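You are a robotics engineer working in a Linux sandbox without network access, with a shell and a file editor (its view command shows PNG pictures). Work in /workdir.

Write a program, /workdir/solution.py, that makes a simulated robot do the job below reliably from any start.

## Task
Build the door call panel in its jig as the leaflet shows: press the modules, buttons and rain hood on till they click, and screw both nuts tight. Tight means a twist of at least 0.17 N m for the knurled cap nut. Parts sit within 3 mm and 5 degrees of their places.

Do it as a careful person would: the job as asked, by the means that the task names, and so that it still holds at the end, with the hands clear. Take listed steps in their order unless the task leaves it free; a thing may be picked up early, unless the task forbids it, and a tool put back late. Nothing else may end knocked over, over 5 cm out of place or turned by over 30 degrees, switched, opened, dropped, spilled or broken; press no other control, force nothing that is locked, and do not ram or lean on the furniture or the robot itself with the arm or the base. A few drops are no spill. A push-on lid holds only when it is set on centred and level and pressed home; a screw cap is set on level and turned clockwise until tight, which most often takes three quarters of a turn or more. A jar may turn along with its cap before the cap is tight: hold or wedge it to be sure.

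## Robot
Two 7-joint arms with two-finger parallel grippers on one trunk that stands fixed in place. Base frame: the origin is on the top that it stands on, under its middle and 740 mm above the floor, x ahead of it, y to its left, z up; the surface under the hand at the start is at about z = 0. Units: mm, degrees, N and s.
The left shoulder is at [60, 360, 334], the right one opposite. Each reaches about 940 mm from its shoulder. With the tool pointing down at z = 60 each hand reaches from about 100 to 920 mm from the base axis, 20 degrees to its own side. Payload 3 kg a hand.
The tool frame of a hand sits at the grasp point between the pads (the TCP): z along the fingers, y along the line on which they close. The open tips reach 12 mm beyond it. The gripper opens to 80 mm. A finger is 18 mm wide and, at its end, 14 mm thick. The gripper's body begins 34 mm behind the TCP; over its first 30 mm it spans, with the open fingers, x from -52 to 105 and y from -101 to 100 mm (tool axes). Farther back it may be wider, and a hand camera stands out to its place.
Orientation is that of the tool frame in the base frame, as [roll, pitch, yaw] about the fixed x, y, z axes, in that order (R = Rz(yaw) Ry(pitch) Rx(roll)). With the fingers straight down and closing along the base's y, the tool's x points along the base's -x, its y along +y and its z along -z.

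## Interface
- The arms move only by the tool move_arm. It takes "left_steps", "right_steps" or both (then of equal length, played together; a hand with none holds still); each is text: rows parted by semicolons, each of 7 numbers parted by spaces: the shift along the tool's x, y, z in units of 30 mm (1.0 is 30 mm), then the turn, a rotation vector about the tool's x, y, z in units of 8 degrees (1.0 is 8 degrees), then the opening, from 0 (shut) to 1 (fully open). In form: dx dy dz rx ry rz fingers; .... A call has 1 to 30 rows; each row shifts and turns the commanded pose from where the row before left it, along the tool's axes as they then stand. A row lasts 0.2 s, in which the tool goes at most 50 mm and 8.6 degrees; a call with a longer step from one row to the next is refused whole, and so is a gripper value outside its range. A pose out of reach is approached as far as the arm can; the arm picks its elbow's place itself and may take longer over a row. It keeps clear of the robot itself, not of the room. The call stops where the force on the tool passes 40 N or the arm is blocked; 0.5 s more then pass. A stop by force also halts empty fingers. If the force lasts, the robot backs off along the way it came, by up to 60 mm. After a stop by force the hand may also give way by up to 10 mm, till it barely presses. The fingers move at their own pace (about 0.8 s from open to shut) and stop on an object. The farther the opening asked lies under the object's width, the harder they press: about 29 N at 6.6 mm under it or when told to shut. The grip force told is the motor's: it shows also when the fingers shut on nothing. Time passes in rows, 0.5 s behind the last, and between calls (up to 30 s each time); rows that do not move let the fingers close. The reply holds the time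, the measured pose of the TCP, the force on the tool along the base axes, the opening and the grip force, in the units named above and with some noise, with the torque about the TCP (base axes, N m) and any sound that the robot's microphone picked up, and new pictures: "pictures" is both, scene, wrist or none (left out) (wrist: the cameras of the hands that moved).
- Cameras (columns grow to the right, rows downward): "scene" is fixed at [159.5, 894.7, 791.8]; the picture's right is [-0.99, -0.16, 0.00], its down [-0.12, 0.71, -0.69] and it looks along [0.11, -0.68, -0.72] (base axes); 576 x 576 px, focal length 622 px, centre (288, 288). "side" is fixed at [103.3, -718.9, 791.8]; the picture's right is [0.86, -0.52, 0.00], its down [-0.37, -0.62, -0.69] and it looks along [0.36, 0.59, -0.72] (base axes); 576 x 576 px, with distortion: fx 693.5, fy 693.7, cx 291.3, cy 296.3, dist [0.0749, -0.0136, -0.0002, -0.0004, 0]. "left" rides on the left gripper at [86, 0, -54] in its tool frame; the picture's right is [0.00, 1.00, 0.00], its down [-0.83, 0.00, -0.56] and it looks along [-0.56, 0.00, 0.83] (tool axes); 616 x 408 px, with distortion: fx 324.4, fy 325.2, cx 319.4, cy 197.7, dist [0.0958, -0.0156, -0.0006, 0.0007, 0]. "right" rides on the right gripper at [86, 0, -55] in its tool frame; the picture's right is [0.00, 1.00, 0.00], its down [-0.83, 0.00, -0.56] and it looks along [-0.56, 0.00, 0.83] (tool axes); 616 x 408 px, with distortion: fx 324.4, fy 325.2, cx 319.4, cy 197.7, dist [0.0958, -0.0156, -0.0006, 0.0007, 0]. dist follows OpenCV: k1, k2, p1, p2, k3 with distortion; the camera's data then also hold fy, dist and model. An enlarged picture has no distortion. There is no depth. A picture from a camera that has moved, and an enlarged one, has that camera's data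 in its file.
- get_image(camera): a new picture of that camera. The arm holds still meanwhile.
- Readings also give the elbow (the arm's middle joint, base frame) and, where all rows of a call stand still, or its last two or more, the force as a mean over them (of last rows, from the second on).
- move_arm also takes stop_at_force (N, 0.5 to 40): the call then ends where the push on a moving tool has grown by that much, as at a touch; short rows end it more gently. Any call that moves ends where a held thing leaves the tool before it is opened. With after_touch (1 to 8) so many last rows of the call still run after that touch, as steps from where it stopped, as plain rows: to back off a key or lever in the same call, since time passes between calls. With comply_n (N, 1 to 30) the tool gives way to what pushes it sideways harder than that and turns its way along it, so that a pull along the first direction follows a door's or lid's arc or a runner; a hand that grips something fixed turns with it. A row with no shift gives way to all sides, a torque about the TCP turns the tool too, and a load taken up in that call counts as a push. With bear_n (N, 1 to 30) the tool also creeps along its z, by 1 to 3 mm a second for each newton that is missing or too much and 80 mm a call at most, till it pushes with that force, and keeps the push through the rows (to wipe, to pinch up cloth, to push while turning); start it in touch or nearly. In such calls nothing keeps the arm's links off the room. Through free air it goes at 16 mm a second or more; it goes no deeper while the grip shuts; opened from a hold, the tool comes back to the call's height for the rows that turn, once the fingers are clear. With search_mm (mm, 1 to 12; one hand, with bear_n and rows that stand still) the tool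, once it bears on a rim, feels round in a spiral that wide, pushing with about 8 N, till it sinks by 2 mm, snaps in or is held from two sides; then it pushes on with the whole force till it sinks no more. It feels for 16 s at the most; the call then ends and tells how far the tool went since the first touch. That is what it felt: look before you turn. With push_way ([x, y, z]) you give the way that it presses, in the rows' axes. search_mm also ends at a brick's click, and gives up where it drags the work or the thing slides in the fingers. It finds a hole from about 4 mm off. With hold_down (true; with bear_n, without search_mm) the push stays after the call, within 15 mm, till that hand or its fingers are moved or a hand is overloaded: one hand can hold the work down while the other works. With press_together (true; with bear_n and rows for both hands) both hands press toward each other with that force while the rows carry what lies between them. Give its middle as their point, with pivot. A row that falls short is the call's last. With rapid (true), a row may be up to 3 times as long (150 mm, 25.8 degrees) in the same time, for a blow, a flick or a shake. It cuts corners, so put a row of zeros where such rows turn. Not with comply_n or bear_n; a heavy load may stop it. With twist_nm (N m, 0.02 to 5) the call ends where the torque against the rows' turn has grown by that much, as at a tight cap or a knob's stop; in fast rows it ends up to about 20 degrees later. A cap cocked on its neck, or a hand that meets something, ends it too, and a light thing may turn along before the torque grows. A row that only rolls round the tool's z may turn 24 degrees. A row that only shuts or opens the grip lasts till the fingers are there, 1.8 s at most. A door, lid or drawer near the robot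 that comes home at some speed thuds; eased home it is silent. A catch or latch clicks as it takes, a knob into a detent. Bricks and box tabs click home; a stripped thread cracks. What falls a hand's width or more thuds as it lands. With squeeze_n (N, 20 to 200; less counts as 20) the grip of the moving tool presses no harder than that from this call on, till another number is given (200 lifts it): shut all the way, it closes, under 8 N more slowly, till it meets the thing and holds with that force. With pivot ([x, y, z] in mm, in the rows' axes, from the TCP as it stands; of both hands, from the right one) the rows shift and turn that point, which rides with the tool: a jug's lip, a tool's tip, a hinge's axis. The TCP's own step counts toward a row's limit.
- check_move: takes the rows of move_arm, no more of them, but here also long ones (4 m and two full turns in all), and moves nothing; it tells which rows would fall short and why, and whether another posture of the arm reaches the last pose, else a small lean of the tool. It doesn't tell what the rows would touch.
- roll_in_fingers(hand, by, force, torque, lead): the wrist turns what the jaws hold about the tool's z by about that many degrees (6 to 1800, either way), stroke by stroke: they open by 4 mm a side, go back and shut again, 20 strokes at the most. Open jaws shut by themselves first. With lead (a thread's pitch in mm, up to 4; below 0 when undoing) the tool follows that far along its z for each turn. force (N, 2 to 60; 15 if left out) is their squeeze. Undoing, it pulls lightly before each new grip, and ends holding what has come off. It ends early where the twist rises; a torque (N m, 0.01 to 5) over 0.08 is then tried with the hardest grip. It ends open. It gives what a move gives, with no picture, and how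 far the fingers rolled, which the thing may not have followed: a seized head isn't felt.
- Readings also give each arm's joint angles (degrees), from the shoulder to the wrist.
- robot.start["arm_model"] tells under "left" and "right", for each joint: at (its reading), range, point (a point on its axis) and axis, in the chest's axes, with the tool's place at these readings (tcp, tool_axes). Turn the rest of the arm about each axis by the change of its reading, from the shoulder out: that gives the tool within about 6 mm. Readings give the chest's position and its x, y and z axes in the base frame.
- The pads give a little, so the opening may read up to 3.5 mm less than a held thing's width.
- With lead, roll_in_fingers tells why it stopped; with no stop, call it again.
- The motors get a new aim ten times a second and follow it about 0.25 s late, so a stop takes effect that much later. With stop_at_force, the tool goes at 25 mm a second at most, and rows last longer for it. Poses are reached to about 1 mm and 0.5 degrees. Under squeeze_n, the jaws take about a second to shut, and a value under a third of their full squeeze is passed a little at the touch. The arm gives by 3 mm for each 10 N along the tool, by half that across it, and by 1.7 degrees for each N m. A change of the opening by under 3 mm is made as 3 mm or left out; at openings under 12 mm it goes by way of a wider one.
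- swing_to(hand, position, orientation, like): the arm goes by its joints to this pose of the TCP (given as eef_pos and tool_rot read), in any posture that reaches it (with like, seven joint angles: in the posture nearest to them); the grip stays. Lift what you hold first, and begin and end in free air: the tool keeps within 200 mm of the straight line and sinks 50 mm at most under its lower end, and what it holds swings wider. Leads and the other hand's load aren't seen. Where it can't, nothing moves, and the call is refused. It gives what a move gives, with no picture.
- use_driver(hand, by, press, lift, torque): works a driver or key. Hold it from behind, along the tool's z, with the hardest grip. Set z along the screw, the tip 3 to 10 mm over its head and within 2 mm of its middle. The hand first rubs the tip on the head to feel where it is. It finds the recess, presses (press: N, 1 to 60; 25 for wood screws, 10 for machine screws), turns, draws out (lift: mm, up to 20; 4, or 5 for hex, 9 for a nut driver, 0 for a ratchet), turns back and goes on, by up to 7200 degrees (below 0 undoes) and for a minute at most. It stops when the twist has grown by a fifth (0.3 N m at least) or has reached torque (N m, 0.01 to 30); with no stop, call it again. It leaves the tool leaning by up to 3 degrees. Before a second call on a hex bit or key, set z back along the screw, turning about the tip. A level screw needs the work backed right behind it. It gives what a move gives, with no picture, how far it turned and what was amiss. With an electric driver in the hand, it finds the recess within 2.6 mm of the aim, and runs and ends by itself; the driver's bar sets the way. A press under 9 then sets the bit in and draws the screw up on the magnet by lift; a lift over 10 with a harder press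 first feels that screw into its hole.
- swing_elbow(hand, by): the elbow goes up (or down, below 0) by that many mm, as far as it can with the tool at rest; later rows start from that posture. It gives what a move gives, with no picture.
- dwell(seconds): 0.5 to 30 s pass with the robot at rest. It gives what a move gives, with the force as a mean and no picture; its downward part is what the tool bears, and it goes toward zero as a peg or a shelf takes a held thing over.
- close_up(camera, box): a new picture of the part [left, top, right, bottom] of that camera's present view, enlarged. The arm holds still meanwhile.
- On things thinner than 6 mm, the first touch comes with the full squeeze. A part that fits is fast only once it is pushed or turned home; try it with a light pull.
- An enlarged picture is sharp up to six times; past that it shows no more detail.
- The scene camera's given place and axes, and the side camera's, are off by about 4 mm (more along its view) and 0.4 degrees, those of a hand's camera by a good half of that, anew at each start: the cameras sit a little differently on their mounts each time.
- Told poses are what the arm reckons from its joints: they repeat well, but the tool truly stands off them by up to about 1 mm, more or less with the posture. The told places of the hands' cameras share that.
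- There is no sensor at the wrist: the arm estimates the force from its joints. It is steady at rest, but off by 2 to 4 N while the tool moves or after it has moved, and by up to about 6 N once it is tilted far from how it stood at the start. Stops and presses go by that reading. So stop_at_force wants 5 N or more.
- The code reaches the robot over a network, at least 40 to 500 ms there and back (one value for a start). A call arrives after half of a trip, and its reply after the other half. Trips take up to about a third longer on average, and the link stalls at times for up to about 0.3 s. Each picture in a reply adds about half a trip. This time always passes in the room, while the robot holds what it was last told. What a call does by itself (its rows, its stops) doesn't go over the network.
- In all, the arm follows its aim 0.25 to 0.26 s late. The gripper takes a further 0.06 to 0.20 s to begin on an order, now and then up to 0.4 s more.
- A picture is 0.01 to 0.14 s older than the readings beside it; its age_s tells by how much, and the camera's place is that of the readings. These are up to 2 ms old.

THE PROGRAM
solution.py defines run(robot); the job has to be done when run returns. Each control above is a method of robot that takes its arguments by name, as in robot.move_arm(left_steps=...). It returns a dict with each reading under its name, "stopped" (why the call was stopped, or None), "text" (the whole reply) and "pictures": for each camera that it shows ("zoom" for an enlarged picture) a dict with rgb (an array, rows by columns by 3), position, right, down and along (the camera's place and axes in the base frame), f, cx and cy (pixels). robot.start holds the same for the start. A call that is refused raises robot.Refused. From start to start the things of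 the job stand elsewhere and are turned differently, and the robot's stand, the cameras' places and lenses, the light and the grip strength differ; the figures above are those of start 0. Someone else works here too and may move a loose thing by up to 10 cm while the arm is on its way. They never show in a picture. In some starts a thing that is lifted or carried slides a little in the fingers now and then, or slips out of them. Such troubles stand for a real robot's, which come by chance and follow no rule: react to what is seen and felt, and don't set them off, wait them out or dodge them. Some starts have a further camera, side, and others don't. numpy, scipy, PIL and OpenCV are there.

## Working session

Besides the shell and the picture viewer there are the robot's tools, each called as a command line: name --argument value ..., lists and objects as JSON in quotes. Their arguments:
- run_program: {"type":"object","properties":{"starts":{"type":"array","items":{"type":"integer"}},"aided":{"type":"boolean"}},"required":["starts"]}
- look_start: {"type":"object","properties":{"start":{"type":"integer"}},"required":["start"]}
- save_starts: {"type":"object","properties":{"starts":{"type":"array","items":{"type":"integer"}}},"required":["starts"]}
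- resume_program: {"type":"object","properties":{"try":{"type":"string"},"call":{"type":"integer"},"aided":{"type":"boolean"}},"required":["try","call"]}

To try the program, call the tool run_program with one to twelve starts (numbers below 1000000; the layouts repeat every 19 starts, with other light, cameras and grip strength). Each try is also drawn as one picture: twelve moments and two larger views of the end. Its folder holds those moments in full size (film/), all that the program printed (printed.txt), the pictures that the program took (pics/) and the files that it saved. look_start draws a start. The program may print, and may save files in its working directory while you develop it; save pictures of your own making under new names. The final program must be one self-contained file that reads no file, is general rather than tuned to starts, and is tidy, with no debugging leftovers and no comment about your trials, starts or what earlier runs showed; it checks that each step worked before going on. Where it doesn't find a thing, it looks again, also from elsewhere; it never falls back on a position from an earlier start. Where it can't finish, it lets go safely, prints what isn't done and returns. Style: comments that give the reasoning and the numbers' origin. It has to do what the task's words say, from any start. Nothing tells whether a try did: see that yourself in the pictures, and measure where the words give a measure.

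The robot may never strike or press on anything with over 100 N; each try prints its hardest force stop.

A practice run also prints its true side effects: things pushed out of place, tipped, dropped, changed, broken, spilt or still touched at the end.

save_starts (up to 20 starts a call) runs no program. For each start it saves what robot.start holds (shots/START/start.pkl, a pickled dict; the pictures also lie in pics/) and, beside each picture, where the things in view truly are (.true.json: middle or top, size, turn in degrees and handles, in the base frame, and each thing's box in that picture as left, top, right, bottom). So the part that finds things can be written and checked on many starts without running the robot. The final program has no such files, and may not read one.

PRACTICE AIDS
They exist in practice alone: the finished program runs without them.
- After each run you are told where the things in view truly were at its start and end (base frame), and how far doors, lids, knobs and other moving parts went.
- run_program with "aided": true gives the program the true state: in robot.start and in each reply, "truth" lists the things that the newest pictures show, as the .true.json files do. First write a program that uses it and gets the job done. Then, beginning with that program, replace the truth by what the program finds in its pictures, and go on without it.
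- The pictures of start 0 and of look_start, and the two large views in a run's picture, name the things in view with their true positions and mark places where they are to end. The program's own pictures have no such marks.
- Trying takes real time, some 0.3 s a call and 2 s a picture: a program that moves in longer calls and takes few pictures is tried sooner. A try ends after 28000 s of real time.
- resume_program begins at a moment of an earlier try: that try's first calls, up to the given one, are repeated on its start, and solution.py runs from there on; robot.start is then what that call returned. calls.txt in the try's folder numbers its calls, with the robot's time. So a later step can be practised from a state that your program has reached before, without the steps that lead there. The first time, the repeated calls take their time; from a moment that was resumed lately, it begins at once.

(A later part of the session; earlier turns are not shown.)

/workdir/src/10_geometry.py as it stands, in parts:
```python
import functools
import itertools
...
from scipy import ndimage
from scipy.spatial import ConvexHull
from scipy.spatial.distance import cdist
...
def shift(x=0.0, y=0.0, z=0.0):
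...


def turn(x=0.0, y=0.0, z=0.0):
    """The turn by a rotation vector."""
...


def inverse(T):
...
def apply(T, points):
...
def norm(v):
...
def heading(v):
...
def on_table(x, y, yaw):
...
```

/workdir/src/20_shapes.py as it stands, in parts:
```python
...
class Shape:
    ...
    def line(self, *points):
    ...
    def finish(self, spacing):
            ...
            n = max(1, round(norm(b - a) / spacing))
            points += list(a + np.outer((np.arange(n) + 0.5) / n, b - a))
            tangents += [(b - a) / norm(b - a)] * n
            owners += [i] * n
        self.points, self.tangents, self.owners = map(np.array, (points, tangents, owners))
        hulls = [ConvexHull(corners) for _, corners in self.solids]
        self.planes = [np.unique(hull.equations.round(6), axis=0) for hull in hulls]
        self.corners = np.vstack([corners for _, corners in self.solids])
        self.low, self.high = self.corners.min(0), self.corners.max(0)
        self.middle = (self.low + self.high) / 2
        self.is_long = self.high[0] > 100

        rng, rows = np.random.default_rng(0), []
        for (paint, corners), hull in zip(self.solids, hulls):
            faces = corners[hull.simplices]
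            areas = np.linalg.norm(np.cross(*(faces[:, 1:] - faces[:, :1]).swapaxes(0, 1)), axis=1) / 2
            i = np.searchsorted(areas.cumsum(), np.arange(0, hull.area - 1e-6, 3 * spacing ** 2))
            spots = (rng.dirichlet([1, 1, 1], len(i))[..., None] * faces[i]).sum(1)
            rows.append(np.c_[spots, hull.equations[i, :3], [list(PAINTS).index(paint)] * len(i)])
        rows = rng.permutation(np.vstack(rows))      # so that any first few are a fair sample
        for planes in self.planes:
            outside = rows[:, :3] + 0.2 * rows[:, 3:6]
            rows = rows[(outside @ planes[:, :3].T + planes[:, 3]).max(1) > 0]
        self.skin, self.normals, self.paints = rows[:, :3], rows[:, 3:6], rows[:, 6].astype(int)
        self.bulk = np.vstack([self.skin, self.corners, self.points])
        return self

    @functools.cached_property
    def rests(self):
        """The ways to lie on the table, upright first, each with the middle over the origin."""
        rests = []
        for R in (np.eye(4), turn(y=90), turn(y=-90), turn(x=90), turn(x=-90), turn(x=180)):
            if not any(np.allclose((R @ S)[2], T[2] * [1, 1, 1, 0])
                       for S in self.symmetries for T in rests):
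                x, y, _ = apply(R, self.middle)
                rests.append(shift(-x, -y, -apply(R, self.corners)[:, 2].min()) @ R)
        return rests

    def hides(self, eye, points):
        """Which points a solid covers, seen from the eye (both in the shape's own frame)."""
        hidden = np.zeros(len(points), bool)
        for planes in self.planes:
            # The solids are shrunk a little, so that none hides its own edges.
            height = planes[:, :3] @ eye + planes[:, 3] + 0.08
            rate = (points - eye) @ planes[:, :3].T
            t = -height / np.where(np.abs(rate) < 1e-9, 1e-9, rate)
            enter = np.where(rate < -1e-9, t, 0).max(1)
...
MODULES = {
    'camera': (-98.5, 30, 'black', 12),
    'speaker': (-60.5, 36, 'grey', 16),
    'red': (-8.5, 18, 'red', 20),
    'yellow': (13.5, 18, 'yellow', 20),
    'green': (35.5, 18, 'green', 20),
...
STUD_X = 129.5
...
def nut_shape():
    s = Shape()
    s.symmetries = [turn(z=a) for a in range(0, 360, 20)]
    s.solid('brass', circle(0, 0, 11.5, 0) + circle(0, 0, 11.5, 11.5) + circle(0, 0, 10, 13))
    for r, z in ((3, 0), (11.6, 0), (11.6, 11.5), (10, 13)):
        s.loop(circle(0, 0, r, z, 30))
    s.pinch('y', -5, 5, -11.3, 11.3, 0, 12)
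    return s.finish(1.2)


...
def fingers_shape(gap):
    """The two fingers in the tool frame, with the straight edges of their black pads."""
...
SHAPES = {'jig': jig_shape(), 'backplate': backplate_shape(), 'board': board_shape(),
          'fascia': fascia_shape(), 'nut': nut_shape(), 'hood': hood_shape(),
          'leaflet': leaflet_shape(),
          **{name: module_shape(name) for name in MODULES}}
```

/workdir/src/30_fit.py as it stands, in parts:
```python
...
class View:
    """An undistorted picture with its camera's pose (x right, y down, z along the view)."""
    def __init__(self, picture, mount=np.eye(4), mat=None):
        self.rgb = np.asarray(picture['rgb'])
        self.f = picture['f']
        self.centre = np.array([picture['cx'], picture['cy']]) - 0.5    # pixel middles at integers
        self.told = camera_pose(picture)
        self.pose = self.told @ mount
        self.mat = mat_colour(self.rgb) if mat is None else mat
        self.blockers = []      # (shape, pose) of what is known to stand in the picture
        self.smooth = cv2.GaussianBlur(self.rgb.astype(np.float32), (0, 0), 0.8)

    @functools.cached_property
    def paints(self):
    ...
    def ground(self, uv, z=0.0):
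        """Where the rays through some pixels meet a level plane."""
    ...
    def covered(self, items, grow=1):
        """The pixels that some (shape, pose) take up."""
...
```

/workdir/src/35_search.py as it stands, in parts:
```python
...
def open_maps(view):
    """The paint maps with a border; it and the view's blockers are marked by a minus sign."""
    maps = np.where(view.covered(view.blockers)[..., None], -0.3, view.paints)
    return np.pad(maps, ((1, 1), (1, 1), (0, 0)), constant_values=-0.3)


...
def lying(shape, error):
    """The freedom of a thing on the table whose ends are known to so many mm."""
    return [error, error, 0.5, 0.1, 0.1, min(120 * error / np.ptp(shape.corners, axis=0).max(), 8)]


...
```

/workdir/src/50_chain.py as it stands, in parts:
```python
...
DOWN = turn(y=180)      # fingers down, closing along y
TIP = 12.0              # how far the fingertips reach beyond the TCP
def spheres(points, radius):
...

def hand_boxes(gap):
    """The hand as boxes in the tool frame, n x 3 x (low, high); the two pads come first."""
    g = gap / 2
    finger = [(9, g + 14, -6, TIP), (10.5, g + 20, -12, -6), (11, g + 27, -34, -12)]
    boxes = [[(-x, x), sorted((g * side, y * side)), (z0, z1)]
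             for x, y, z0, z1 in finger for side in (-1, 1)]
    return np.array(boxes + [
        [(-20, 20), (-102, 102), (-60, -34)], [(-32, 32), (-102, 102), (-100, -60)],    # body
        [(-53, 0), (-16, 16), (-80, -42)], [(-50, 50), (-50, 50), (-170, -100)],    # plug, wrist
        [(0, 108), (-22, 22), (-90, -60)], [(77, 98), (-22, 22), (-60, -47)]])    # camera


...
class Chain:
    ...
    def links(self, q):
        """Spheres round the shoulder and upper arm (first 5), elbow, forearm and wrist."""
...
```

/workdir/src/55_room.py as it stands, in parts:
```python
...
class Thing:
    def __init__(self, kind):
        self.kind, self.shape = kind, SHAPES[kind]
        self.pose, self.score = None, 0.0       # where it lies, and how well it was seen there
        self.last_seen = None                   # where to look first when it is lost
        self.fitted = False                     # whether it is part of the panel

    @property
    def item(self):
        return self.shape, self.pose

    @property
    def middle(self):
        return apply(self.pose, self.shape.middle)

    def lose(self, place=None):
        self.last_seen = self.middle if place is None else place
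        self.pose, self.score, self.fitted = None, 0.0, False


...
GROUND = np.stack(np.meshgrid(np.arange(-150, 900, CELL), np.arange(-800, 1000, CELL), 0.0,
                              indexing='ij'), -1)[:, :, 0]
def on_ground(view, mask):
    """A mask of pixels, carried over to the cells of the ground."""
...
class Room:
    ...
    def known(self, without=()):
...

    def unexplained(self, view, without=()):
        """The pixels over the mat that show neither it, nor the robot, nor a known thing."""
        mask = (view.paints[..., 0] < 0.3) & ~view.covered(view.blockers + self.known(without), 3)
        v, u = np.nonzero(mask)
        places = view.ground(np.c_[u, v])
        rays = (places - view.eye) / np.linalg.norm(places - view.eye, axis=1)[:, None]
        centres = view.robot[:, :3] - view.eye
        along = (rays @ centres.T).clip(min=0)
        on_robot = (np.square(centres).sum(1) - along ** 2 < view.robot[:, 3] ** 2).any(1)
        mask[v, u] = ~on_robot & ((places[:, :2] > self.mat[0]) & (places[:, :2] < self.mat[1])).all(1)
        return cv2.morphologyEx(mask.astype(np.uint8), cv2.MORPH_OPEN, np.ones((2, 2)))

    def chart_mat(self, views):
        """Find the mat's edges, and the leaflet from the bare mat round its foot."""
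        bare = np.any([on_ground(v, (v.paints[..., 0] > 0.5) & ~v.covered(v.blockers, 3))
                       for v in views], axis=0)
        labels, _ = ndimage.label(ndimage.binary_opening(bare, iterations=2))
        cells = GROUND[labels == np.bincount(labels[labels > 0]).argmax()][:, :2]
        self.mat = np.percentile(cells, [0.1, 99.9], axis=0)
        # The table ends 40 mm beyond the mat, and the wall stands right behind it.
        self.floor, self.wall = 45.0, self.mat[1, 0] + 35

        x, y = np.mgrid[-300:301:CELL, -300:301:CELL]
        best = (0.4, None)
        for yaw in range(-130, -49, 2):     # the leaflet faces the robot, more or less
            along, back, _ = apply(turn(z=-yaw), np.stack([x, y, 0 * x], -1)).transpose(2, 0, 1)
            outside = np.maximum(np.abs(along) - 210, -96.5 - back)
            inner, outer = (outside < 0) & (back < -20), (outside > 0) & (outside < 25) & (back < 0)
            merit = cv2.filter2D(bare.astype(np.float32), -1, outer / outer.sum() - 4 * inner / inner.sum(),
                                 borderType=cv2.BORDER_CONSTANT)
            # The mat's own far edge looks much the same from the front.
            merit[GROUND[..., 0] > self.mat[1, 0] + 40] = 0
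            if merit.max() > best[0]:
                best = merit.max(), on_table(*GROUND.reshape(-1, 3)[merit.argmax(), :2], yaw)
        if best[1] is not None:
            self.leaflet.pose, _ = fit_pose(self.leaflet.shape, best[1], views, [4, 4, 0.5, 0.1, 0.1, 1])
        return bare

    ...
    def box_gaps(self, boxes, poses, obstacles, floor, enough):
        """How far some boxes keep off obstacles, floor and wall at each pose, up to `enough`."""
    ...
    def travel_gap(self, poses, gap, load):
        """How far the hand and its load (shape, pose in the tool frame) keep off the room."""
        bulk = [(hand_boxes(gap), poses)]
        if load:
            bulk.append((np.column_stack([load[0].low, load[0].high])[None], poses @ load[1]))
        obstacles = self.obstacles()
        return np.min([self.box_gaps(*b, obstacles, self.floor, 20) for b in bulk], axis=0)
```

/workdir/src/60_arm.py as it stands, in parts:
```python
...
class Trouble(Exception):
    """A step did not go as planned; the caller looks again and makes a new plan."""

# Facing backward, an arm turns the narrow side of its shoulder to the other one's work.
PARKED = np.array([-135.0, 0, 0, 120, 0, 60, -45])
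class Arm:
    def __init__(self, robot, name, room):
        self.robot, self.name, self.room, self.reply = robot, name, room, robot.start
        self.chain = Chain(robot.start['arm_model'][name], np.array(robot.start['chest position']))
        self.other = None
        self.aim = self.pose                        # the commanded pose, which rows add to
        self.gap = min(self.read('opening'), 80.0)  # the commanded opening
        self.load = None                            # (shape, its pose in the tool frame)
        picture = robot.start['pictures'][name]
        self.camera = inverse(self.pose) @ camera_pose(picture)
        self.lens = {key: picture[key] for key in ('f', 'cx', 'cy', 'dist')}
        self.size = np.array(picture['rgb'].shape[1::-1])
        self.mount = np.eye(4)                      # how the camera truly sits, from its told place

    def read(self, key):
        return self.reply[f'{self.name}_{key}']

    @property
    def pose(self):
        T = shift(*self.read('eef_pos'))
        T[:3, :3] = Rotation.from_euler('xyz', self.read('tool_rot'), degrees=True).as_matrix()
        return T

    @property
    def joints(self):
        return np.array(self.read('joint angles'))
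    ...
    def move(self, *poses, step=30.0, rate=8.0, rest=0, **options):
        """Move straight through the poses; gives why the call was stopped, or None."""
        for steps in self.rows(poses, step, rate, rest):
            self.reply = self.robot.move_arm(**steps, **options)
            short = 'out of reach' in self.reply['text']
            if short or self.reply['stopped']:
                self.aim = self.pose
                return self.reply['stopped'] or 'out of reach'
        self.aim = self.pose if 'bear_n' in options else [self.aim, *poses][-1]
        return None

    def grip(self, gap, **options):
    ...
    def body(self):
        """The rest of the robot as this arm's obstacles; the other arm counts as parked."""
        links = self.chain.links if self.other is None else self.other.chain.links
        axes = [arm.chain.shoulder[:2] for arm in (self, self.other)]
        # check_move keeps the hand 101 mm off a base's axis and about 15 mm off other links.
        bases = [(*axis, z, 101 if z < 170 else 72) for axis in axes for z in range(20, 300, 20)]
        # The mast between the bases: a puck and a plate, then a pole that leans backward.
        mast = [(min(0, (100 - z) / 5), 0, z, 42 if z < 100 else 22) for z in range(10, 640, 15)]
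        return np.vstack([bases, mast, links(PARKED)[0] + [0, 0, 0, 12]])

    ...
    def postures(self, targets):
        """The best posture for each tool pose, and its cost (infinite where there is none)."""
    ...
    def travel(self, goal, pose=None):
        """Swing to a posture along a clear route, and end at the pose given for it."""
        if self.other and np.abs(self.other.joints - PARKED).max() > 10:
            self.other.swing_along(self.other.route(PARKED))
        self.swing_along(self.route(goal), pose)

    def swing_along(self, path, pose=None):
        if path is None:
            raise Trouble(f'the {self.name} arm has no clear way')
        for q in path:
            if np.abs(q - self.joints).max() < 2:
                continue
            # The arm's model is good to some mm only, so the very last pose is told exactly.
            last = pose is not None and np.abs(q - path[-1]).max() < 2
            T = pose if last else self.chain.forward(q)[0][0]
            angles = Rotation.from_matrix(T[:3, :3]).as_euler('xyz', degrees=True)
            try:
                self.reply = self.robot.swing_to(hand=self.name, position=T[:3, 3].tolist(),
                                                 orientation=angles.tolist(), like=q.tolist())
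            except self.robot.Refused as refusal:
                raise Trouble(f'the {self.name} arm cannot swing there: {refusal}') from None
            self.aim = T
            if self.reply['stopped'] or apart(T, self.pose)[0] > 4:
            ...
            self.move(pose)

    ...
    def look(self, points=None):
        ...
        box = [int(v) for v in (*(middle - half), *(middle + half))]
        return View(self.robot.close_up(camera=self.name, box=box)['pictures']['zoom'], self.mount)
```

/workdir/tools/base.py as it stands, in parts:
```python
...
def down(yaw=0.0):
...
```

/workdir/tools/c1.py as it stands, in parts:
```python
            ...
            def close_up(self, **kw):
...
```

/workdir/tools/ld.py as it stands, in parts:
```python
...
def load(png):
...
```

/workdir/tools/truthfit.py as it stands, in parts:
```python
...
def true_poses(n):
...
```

```bash
cd /workdir && python3 - <<'E'
import re
def sub(f, a, b, n=1):
    s=open(f).read(); assert s.count(a)>=1,(f,a); open(f,'w').write(s.replace(a,b) if n==0 else s.replace(a,b,n))
sub('src/10_geometry.py','import functools','import collections\nimport functools')
sub('src/20_shapes.py','range(0, 360, 20)','range(0, 360, 30)')
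sub('src/50_chain.py','''def hand_boxes(gap):
    """The hand as boxes in the tool frame, n x 3 x (low, high); the two pads come first."""
    g = gap / 2
    finger = [(9, g + 14, -6, TIP), (10.5, g + 20, -12, -6), (11, g + 27, -34, -12)]''','''def hand_boxes(gap, stroke=0.0):
    """The hand as boxes in the tool frame, n x 3 x (low, high); the first six are the fingers,
    on their way from a gap to one that is wider by the stroke."""
    g, h = gap / 2, (gap + stroke) / 2
    finger = [(9, h + 14, -6, TIP), (10.5, h + 20, -12, -6), (11, h + 27, -34, -12)]''')
sub('src/30_fit.py','''        self.blockers = []      # (shape, pose) of what is known to stand in the picture
''','''        self.blockers = []      # (shape, pose) of what is known to stand in the picture
        self.robot = np.zeros((0, 4))       # spheres round the robot's links: x, y, z, radius
''')
sub('src/30_fit.py','''    @property
    def eye(self):''','''    @functools.cached_property
    def hidden(self):
        """The pixels that the robot and the blockers take up."""
        v, u = np.indices(self.rgb.shape[:2])[:, ::4, ::4]
        rays = np.dstack([u - self.centre[0], v - self.centre[1], np.full(u.shape, self.f)])
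        centres = apply(inverse(self.pose), self.robot[:, :3])
        along = (rays / np.linalg.norm(rays, axis=2, keepdims=True) @ centres.T).clip(min=0)
        hit = (np.square(centres).sum(1) - along ** 2 < self.robot[:, 3] ** 2).any(2)
        return (cv2.resize(hit.astype(np.uint8), self.rgb.shape[1::-1]) > 0) | self.covered(self.blockers, 2)

    @property
    def eye(self):''')
sub('src/35_search.py','''"""The paint maps with a border; it and the view's blockers are marked by a minus sign."""
    maps = np.where(view.covered(view.blockers)[..., None], -0.3, view.paints)''','''"""The paint maps with a border; it and what is hidden are marked by a minus sign."""
    maps = np.where(view.hidden[..., None], -0.3, view.paints)''')
s=open('src/55_room.py').read()
a=s.index('    def unexplained'); b=s.index('    def chart_mat')
s=s[:a]+'''    def unexplained(self, view):
        """The pixels over the mat that show neither it, nor the robot, nor a known thing."""
        mask = (view.paints[..., 0] < 0.3) & ~view.hidden & ~view.covered(self.known(), 3)
        v, u = np.nonzero(mask)
        places = view.ground(np.c_[u, v])[:, :2]
        mask[v, u] = ((places > self.mat[0]) & (places < self.mat[1])).all(1)
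        return cv2.morphologyEx(mask.astype(np.uint8), cv2.MORPH_OPEN, np.ones((2, 2)))

'''+s[b:]
s=s.replace('''on_ground(v, (v.paints[..., 0] > 0.5) & ~v.covered(v.blockers, 3))
                       for v in views], axis=0)''','''on_ground(v, (v.paints[..., 0] > 0.5) & ~v.hidden) for v in views], axis=0)''')
s=s.replace('[0.1, 99.9]','[0.7, 99.9]')
s=s.replace('''    def __init__(self, kind):
        self.kind, self.shape = kind, SHAPES[kind]
''','''    def __init__(self, kind, x=0.0, z=0.0):
        self.kind, self.shape = kind, SHAPES[kind]
        self.seat = shift(x, 0, z)              # its place in the panel, from the jig's underside
''')
open('src/55_room.py','w').write(s)

f='src/60_arm.py'
sub(f,'''        self.load = None                            # (shape, its pose in the tool frame)
''','''        self.load = None                            # what the fingers hold
        self.sounds = ''                            # what was heard since this was last cleared
''')
sub(f,'''from its told place

''','''from its told place
        self.mat = None                             # the mat's colour in this camera

    def note(self, reply):
        self.reply = self.other.reply = reply
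        self.sounds += ''.join(line for line in reply['text'].splitlines() if line.startswith('heard'))
        # A held thing reads up to 3.5 mm narrower than it is.
        if self.load and self.read('opening') < self.load.width - 5:
            thing, self.load, self.aim = self.load.thing, None, self.pose
            thing.lose(self.pose[:3, 3])
            raise Trouble(f'the {thing.kind} slipped out of the fingers')

''')
sub(f,'''# Facing backward''','''# A held thing, the tool's pose in its frame, and its width between the pads.
Load = collections.namedtuple('Load', 'thing grasp width')

# Facing backward''')
sub(f,'self.reply = self.robot.move_arm(**steps, **options)','self.note(self.robot.move_arm(**steps, **options))')
sub(f,'''self.reply = self.robot.swing_to(hand=self.name, position=T[:3, 3].tolist(),
                                                 orientation=angles.tolist(), like=q.tolist())''','''self.note(self.robot.swing_to(hand=self.name, position=T[:3, 3].tolist(),
                                              orientation=angles.tolist(), like=q.tolist()))''')
sub(f,'''        links = self.chain.links if self.other is None else self.other.chain.links
''','')
sub(f,'links(PARKED)[0]','self.other.chain.links(PARKED)[0]')
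sub(f,'if self.other and np.abs','if np.abs')
sub(f,'''        return View(self.robot.close_up(camera=self.name, box=box)['pictures']['zoom'], self.mount)''','''        picture = self.robot.close_up(camera=self.name, box=box)['pictures']['zoom']
        view = View(picture, self.mount, self.mat)
        # The tool's pose is taken from the picture's, as the arm may have settled since it moved.
        view.tool = view.told @ inverse(self.camera)
        view.blockers = [(fingers_shape(round(self.read('opening'))), view.tool)]
        view.robot = np.vstack([self.body(), self.chain.links(self.joints)[0, :9]])
        return view''')
sub('src/55_room.py','''        """How far the hand and its load (shape, pose in the tool frame) keep off the room."""
        bulk = [(hand_boxes(gap), poses)]
        if load:
            bulk.append((np.column_stack([load[0].low, load[0].high])[None], poses @ load[1]))
''','''        """How far the hand and its load keep off the room at each of the tool's poses."""
        bulk = [(hand_boxes(load.width if load else gap), poses)]
        if load:
            bulk.append((load.thing.shape.bounds, poses @ inverse(load.grasp)))
''')
sub('src/20_shapes.py','''        self.low, self.high = self.corners.min(0), self.corners.max(0)
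        self.middle = (self.low + self.high) / 2
        self.is_long = self.high[0] > 100
''','''        self.bounds = np.column_stack([self.corners.min(0), self.corners.max(0)])[None]
        self.middle, self.size = self.bounds[0].mean(1), np.ptp(self.corners, axis=0)
        self.is_long = self.size[0] > 200
''')
sub('src/35_search.py','np.ptp(shape.corners, axis=0).max()','shape.size.max()')
E
cat > src/65_grasp.py <<'E'


# ---------------------------------------------------------------------------------------------
# Choosing the arm, the grasp, and a spot for a change of grip. Costs add up; 1 is a mild drawback.
# ---------------------------------------------------------------------------------------------

PICK_ROOM, RELEASE_ROOM = 14, 8     # how much wider than a part the fingers come and go
MOST_LEAN = 45                      # beyond it the gripper's body meets the table

Grasps = collections.namedtuple('Grasps', 'poses widths costs ways')
Move = collections.namedtuple('Move', 'cost arm grasp width target')


@functools.lru_cache(maxsize=None)
def grasps(shape):
    """Every way to pinch a shape, as poses of the tool in its frame; `ways` numbers their turns."""
    pad = np.array([(x, 0, z) for x in np.linspace(-8, 8, 9) for z in np.linspace(-5, 11, 9)])
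    rows, flips = [], (np.eye(4), turn(z=180))
    turns = shape.symmetries[:(len(shape.symmetries) + 1) // 2]     # the flips give the other half
    for way, (S, (axis, box, offsets, cost), lean) in enumerate(
            itertools.product(turns, shape.pinches, range(0, 360, 15))):
        frame = S @ shift(*box.mean(0)) @ turn(z=90 * (axis == 'x'))
        half = (box[1] - box[0])[[1, 0, 2] if axis == 'x' else [0, 1, 2]] / 2
        R = turn(y=lean) @ DOWN
        back = -R[:3, 2]
        for offset in offsets:
            # The fingers come along a ray through this point, and reach so deep past the surface.
            point = offset * np.eye(3)[np.abs(R[:3, 0]).argmax()]
            surface = ((half - np.sign(back) * point) / (np.abs(back) + 1e-9)).min()
            for depth in range(4, 20, 2):
                T = shift(*(point + back * (surface + TIP - depth))) @ R
                share = (np.abs(apply(T, pad)) <= half).all(1).mean()     # of the pad, that bears
                if share > 0.15:
                    total = cost + 4 * (1 - share) ** 2 + 2 * abs(offset) / shape.size[:2].max()
                    rows += [(frame @ T @ F, 2 * half[1], total, 2 * way + i) for i, F in enumerate(flips)]
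    return Grasps(*map(np.array, zip(*rows)))


def lean_costs(tools, most):
    """The fingers have to close about level, and should point about straight down."""
    lean = np.degrees(np.arccos(-tools[:, 2, 2].clip(-1, 1)))
    return np.where((lean > most + 3) | (np.abs(tools[:, 2, 1]) > 0.2), np.inf, (lean / most) ** 2)


class Planner:
    def __init__(self, room, arms):
        self.room, self.arms = room, arms
        self.failures = []      # (arm, tool pose) where something went wrong

    def finger_gaps(self, tools, width, obstacles, picking):
        boxes = hand_boxes(width + PICK_ROOM) if picking else hand_boxes(width, RELEASE_ROOM)
        boxes[6:] += (-4, 4)        # the gripper's body is known less well than its fingers
        return self.room.box_gaps(boxes, tools, obstacles, 0, 5)

    def with_room(self, costs, tools, widths, obstacles, picking):
        """Add the cost of a gap under 5 mm between the hand and anything else."""
        costs = costs.copy()
        for width in np.unique(widths[np.isfinite(costs)]):
            index = np.flatnonzero(np.isfinite(costs) & (widths == width))
            gaps = self.finger_gaps(tools[index], width, obstacles, picking)
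            costs[index] += np.where(gaps < 0.8, np.inf, (5 - gaps) ** 2 / 6)
        return costs

    def reach_costs(self, arm, tools, spin=0):
        """What the postures cost; with a spin, the tool should be free to roll on by that much."""
        q, costs = arm.postures(tools)
        free = np.ones(len(tools), bool)
        for angle in range(40, spin + 1, 40):
            further, cost = arm.postures(tools @ turn(z=angle))
            free &= np.isfinite(cost) & (np.abs(further - q).max(1) < angle + 30)
            costs += np.where(free, cost / 3, 2.5)
        for other, T in self.failures:
            off = inverse(T) @ tools
            near = (np.linalg.norm(off[:, :3, 3], axis=1) < 30) & (np.trace(off, axis1=1, axis2=2) > 3.9)
            costs += 1.5 * (near & (other is arm))
        return costs

    def moves(self, thing, pose, targets, most_lean, spin=0):
        """The ways for one arm to take a thing from a pose to one of some targets, best first."""
        G = grasps(thing.shape)
        others = self.room.obstacles([thing])
        own = spheres(apply(pose, thing.shape.bulk), 0)
        leans = np.array([lean_costs(T @ G.poses, most_lean) for T in targets])
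        picks = G.costs + lean_costs(pose @ G.poses, MOST_LEAN)
        picks[np.isinf(leans).all(0)] = np.inf
        picks = self.with_room(picks, pose @ G.poses, G.widths, np.vstack([others, own]), True)
        rows = []
        for t, T in enumerate(targets):
            costs = self.with_room(picks + leans[t], T @ G.poses, G.widths, others, False)
            for way in np.unique(G.ways[np.isfinite(costs)]):
                g = np.where(G.ways == way, costs, np.inf).argmin()
                rows.append((costs[g], g, t))
        if not rows:
            return []
        costs, g, t = map(np.array, zip(*rows))
        found, (unique, spread) = [], np.unique(g, return_inverse=True)
        for arm in self.arms:
            totals = costs + self.reach_costs(arm, pose @ G.poses[unique])[spread]
            index = np.flatnonzero(np.isfinite(totals))
            totals[index] += self.reach_costs(arm, np.array(targets)[t[index]] @ G.poses[g[index]], spin)
            found += [Move(totals[i], arm, G.poses[g[i]], G.widths[g[i]], targets[t[i]])
                      for i in np.flatnonzero(np.isfinite(totals))]
        return sorted(found, key=lambda move: move.cost)

    def to_seat(self, thing, pose, seat):
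        """The best move to the seat, or None. A nut has to be turned about the tool's own axis."""
        targets = [seat @ S for S in thing.shape.symmetries]
        limits = (5, 120) if thing.kind == 'nut' else (25, 0)
        return next(iter(self.moves(thing, pose, targets, *limits)), None)

    def spots(self, thing, seat):
        """Free spots on the mat, apart from each other, the handiest first."""
        cells = GROUND[::4, ::4].reshape(-1, 3)
        cells = cells[((cells[:, :2] > self.room.mat[0] + 120) & (cells[:, :2] < self.room.mat[1] - 120)).all(1)]
        obstacles = np.vstack([self.room.obstacles([thing]), self.arms[0].body()])
        obstacles = obstacles[obstacles[:, 2] < 200]
        free = cKDTree(obstacles[obstacles[:, 3] == 0, :2]).query(cells[:, :2])[0]
        for x, y, _, radius in obstacles[obstacles[:, 3] > 0]:
            free = np.minimum(free, np.hypot(*(cells[:, :2] - (x, y)).T) - radius)

        def stretch(arm, points):
            """With the tool down an arm reaches from 300 to 790 mm round its base."""
            way = np.linalg.norm((points - arm.chain.shoulder)[..., :2], axis=-1)
            return np.square(np.maximum(np.abs(way - 540) - 100, 0) / 100)

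        costs = np.maximum(90 - free, 0) / 20 + np.linalg.norm(cells - thing.middle, axis=1) / 300
        for end in (thing.middle, seat[:3, 3]):
            costs += np.min([stretch(arm, cells) + stretch(arm, end) for arm in self.arms], axis=0)
        costs[free < 40] = np.inf
        while np.isfinite(costs).any():
            spot = cells[costs.argmin()]
            yield spot
            costs[np.linalg.norm(cells - spot, axis=1) < 70] = np.inf

    def to_table(self, thing, spot, rest):
        """The moves that lay a thing down at a spot, each with the pose that it comes to rest in.

        A small part that has to be turned over may be set down 15 degrees short, on one edge; it
        tips back only from 35 degrees on, so it falls into place as the fingers open.
        """
        shape, targets, poses = thing.shape, [], {}
        level = np.array([on_table(*spot[:2], yaw) @ rest for yaw in range(0, 360, 30)])
        gaps = self.room.box_gaps(shape.bounds, level, self.room.obstacles([thing]), -99, 15)
        tilts = [np.eye(4)]
        if thing.pose[2, :3] @ rest[2, :3] < 0.5 and not shape.is_long:
            tilts += [turn(*(15 * sign * np.cross(thing.pose[2, :3], rest[2, :3]))) for sign in (1, -1)]
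        for pose, tilt in itertools.product(level[gaps >= 15], tilts):
            T = pose @ shift(*shape.middle) @ tilt @ shift(*-shape.middle)
            edge = shape.corners[apply(T, shape.corners)[:, 2].argmin()]
            targets.append(shift(*(apply(pose, edge) - apply(T, edge))) @ T)
            poses[id(targets[-1])] = pose
        moves = self.moves(thing, thing.pose, targets, MOST_LEAN) if targets else []
        return [(move, poses[id(move.target)]) for move in moves]

    def plan(self, thing, seat):
        """The next move for a part, and the pose that it leaves it in (None: on its seat)."""
        direct = self.to_seat(thing, thing.pose, seat)
        best = (direct.cost, direct, None) if direct else (np.inf, None, None)
        if best[0] < 9:
            return best
        for count, spot in enumerate(itertools.islice(self.spots(thing, seat), 12)):
            if count > 1 and np.isfinite(best[0]):
                break
            tried = []
            for move, pose in self.to_table(thing, spot, thing.shape.rests[0]):
                if len(tried) < 2 and not any(pose is other for other in tried):
                    tried.append(pose)
                    onward = self.to_seat(thing, pose, seat)
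                    if onward and move.cost + onward.cost < best[0]:
                        best = move.cost + onward.cost, move, pose
        return best
E
sed -i 's/from scipy.spatial import ConvexHull/from scipy.spatial import ConvexHull, cKDTree/' src/10_geometry.py
cat > tools/plan1.py <<'E'
import sys,time
from truthfit import *
class FakeRobot:
    def __init__(s,n):
        import pickle
        s.start=pickle.load(open('/workdir/shots/%d/start.pkl'%(n%19),'rb'))
ORDER=[('backplate',0,10),('board',0,20),*[(k,v[0],21.6) for k,v in MODULES.items()],('fascia',0,26),('nut',-STUD_X,45.5),('nut',STUD_X,45.5),('hood',-117.5,36.5)]
def world(n):
    things=[Thing('jig')]+[Thing(*o) for o in ORDER]
    room=Room(things); room.floor=45; room.wall=780-50*(n%19 in (13,15)); room.mat=np.array([[-45,-650],[room.wall-35,850]])
    for k,T in true_poses(n):
        t=room.leaflet if k=='leaflet' else next(t for t in things if t.kind==k and t.pose is None)
        t.pose=T
    r=FakeRobot(n); L,R=Arm(r,'left',room),Arm(r,'right',room); L.other,R.other=R,L
    return things,room,Planner(room,[L,R])
def lean(T): return round(math.copysign(math.degrees(math.acos(min(1,-T[2,2]))),T[2,0]))
if __name__=='__main__':
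  for n in map(int,sys.argv[1:]):
    things,room,P=world(n); out=[]
    for t in things[1:]:
        for k in range(3):
            t0=time.time(); seat=things[0].pose@t.seat
            cost,m,pose=P.plan(t,seat)
            if m is None: out.append('%s FAIL'%t.kind); break
            out.append('%s %s %.1f w%d l%d/%d%s t%.0f'%(t.kind[:3],m.arm.name[0],m.cost,m.width,lean(t.pose@m.grasp),lean(m.target@m.grasp),'' if pose is None else '>(%d,%d)'%tuple(pose[:2,3]),time.time()-t0))
            if pose is None: break
            t.pose=pose
        t.pose=seat
    print(n,' | '.join(out),flush=True)
E
cd tools && OMP_NUM_THREADS=1 OPENBLAS_NUM_THREADS=1 python3 plan1.py 0 4
```

```text
0 bac r 3.9 w48 l0/0 t1 | boa l 4.5 w28 l-15/-15 t0 | cam r 0.2 w30 l0/0 t1 | spe r 0.2 w30 l0/0 t2 | red FAIL | yel r 3.4 w30 l-30/45>(490,-320) t6 | yel r 0.4 w30 l0/0 t2 | gre r 2.8 w30 l45/-30>(370,-120) t6 | gre r 0.4 w30 l0/0 t2 | blue FAIL | rea l 0.2 w30 l0/0 t2 | fas r 0.2 w48 l0/0 t1 | nut r 2.7 w22 l0/0 t1 | nut l 2.6 w22 l0/0 t1 | hoo r 1.9 w55 l0/0 t1
4 bac r 1.8 w48 l0/0 t1 | boa l 4.3 w28 l30/30>(610,40) t1 | boa r 4.2 w12 l0/0 t0 | cam r 5.2 w30 l-15/-15 t1 | speaker FAIL | red l 4.1 w30 l-30/45>(270,-20) t7 | red r 1.3 w30 l-15/-15 t1 | yel r 2.4 w30 l-30/45>(470,-60) t7 | yel r 0.4 w30 l0/0 t2 | green FAIL | blu r 5.1 w30 l-30/45>(110,80) t7 | blu r 1.2 w30 l-15/-15 t2 | rea r 0.2 w30 l0/0 t2 | fas r 0.9 w48 l-15/-15 t1 | nut l 5.7 w22 l-15/-15>(270,-20) t5 | nut r 10.1 w22 l0/0 t6 | nut r 2.6 w22 l0/0 t1 | hoo r 6.1 w3 l0/0 t1
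```

```bash
cd /workdir/tools && cat > plan2.py <<'E'
from plan1 import *
n,kind=int(sys.argv[1]),sys.argv[2]
things,room,P=world(n)
for t in things[1:]:
    seat=things[0].pose@t.seat
    if t.kind==kind: break
    t.pose=seat
G=grasps(t.shape); others=room.obstacles([t]); own=spheres(apply(t.pose,t.shape.bulk),0)
for name,pose,obs,picking in (('pick',t.pose,np.vstack([others,own]),True),('seat',seat,others,False)):
    base=G.costs+lean_costs(pose@G.poses,45 if picking else 25)
    c=P.with_room(base,pose@G.poses,G.widths,obs,picking)
    for way in np.unique(G.ways[np.isfinite(base)]):
        g=np.where(G.ways==way,np.minimum(c,1e3+base),np.inf).argmin(); T=(pose@G.poses[g])[None]
        print(name,way,'w',G.widths[g],'lean',lean(T[0]),'yaw %d'%heading(T[0,:3,0]),'z %.0f'%T[0,2,3],'g %.1f c %.1f'%(G.costs[g],c[g]),[round(a.postures(T)[1][0],1) for a in P.arms])
E
export OMP_NUM_THREADS=1 OPENBLAS_NUM_THREADS=1; python3 plan2.py 0 red | grep pick; python3 plan2.py 4 speaker
```

```text
pick 30 w 30.0 lean -45 yaw 179 z 14 g 0.1 c inf [np.float64(inf), np.float64(inf)]
pick 31 w 30.0 lean 45 yaw 0 z 14 g 0.1 c inf [np.float64(0.9), np.float64(inf)]
pick 32 w 30.0 lean -30 yaw 179 z 13 g 0.0 c inf [np.float64(1.6), np.float64(inf)]
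pick 33 w 30.0 lean 30 yaw 0 z 13 g 0.0 c inf [np.float64(0.2), np.float64(inf)]
pick 34 w 30.0 lean -15 yaw 179 z 18 g 0.4 c 0.7 [np.float64(0.0), np.float64(1.8)]
pick 35 w 30.0 lean 15 yaw 0 z 18 g 0.4 c 0.7 [np.float64(0.0), np.float64(1.8)]
pick 36 w 30.0 lean 0 yaw 179 z 16 g 0.2 c 0.4 [np.float64(0.0), np.float64(0.6)]
pick 37 w 30.0 lean 0 yaw 0 z 16 g 0.2 c 0.4 [np.float64(0.0), np.float64(0.6)]
pick 38 w 30.0 lean 15 yaw 179 z 18 g 0.4 c 0.7 [np.float64(0.0), np.float64(0.0)]
pick 39 w 30.0 lean -15 yaw 0 z 18 g 0.4 c 0.7 [np.float64(0.0), np.float64(0.0)]
pick 40 w 30.0 lean 30 yaw 179 z 20 g 0.9 c 1.4 [np.float64(0.0), np.float64(0.0)]
pick 41 w 30.0 lean -30 yaw 0 z 13 g 0.0 c inf [np.float64(0.0), np.float64(0.0)]
pick 42 w 30.0 lean 45 yaw 179 z 14 g 0.1 c inf [np.float64(0.6), np.float64(0.0)]
pick 43 w 30.0 lean -45 yaw 0 z 14 g 0.1 c inf [np.float64(0.6), np.float64(0.0)]
pick 0 w 30.0 lean 0 yaw 88 z 17 g 0.0 c 0.0 [np.float64(0.0), np.float64(2.1)]
pick 1 w 30.0 lean 0 yaw -91 z 17 g 0.0 c 0.0 [np.float64(0.7), np.float64(1.7)]
pick 2 w 30.0 lean 15 yaw 88 z 20 g 0.0 c 0.2 [np.float64(0.0), np.float64(inf)]
pick 3 w 30.0 lean -15 yaw -91 z 20 g 0.0 c 0.2 [np.float64(0.0), np.float64(inf)]
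pick 4 w 30.0 lean 30 yaw 88 z 20 g 0.1 c 0.5 [np.float64(0.0), np.float64(inf)]
pick 5 w 30.0 lean -30 yaw -91 z 20 g 0.1 c 0.5 [np.float64(0.0), np.float64(inf)]
pick 6 w 30.0 lean 45 yaw 88 z 19 g 0.1 c 1.1 [np.float64(1.6), np.float64(inf)]
pick 7 w 30.0 lean -45 yaw -91 z 19 g 0.1 c inf [np.float64(1.6), np.float64(inf)]
pick 42 w 30.0 lean -45 yaw 88 z 19 g 0.1 c inf [np.float64(inf), np.float64(0.0)]
pick 43 w 30.0 lean 45 yaw -91 z 19 g 0.1 c 1.1 [np.float64(inf), np.float64(0.0)]
pick 44 w 30.0 lean -30 yaw 88 z 20 g 0.1 c 0.5 [np.float64(inf), np.float64(0.0)]
pick 45 w 30.0 lean 30 yaw -91 z 20 g 0.1 c 0.5 [np.float64(inf), np.float64(0.0)]
pick 46 w 30.0 lean -15 yaw 88 z 20 g 0.0 c 0.2 [np.float64(1.8), np.float64(0.0)]
pick 47 w 30.0 lean 15 yaw -91 z 20 g 0.0 c 0.2 [np.float64(1.8), np.float64(0.0)]
pick 48 w 36.0 lean 0 yaw 178 z 17 g 0.3 c 0.3 [np.float64(0.0), np.float64(1.7)]
pick 49 w 36.0 lean 0 yaw -1 z 17 g 0.3 c 0.3 [np.float64(0.0), np.float64(1.7)]
pick 50 w 36.0 lean 15 yaw 178 z 20 g 0.3 c 0.5 [np.float64(0.0), np.float64(0.1)]
pick 51 w 36.0 lean -15 yaw -1 z 20 g 0.3 c 0.5 [np.float64(0.0), np.float64(0.1)]
pick 52 w 36.0 lean 30 yaw 178 z 20 g 0.4 c 0.8 [np.float64(0.0), np.float64(0.0)]
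pick 53 w 36.0 lean -30 yaw -1 z 20 g 0.4 c 0.8 [np.float64(0.0), np.float64(0.0)]
pick 54 w 36.0 lean 45 yaw 178 z 19 g 0.4 c 1.5 [np.float64(0.0), np.float64(0.0)]
pick 55 w 36.0 lean -45 yaw -1 z 19 g 0.4 c inf [np.float64(0.0), np.float64(0.0)]
pick 90 w 36.0 lean -45 yaw 178 z 19 g 0.4 c inf [np.float64(3.4), np.float64(2.0)]
pick 91 w 36.0 lean 45 yaw -1 z 19 g 0.4 c 1.5 [np.float64(1.8), np.float64(2.0)]
pick 92 w 36.0 lean -30 yaw 178 z 20 g 0.4 c 0.8 [np.float64(inf), np.float64(1.0)]
pick 93 w 36.0 lean 30 yaw -1 z 20 g 0.4 c 0.8 [np.float64(0.5), np.float64(1.0)]
pick 94 w 36.0 lean -15 yaw 178 z 20 g 0.3 c 0.5 [np.float64(1.0), np.float64(2.1)]
pick 95 w 36.0 lean 15 yaw -1 z 20 g 0.3 c 0.5 [np.float64(0.2), np.float64(1.0)]
seat 0 w 30.0 lean 0 yaw 90 z 43 g 0.2 c 0.2 [np.float64(inf), np.float64(inf)]
seat 1 w 30.0 lean 0 yaw -89 z 43 g 0.2 c 0.2 [np.float64(inf), np.float64(inf)]
seat 2 w 30.0 lean 15 yaw 90 z 45 g 0.4 c 0.8 [np.float64(inf), np.float64(inf)]
seat 3 w 30.0 lean -15 yaw -89 z 45 g 0.4 c 0.8 [np.float64(inf), np.float64(inf)]
seat 46 w 30.0 lean -15 yaw 90 z 45 g 0.4 c 0.8 [np.float64(inf), np.float64(inf)]
seat 47 w 30.0 lean 15 yaw -89 z 45 g 0.4 c 0.8 [np.float64(inf), np.float64(inf)]
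seat 48 w 36.0 lean 0 yaw 180 z 39 g 0.3 c inf [np.float64(inf), np.float64(inf)]
seat 49 w 36.0 lean 0 yaw 0 z 39 g 0.3 c inf [np.float64(inf), np.float64(0.6)]
seat 50 w 36.0 lean 15 yaw 180 z 39 g 0.3 c inf [np.float64(inf), np.float64(2.0)]
seat 51 w 36.0 lean -15 yaw 0 z 39 g 0.3 c inf [np.float64(inf), np.float64(0.0)]
seat 94 w 36.0 lean -15 yaw 180 z 39 g 0.3 c inf [np.float64(inf), np.float64(inf)]
seat 95 w 36.0 lean 15 yaw 0 z 39 g 0.3 c inf [np.float64(inf), np.float64(2.6)]
```

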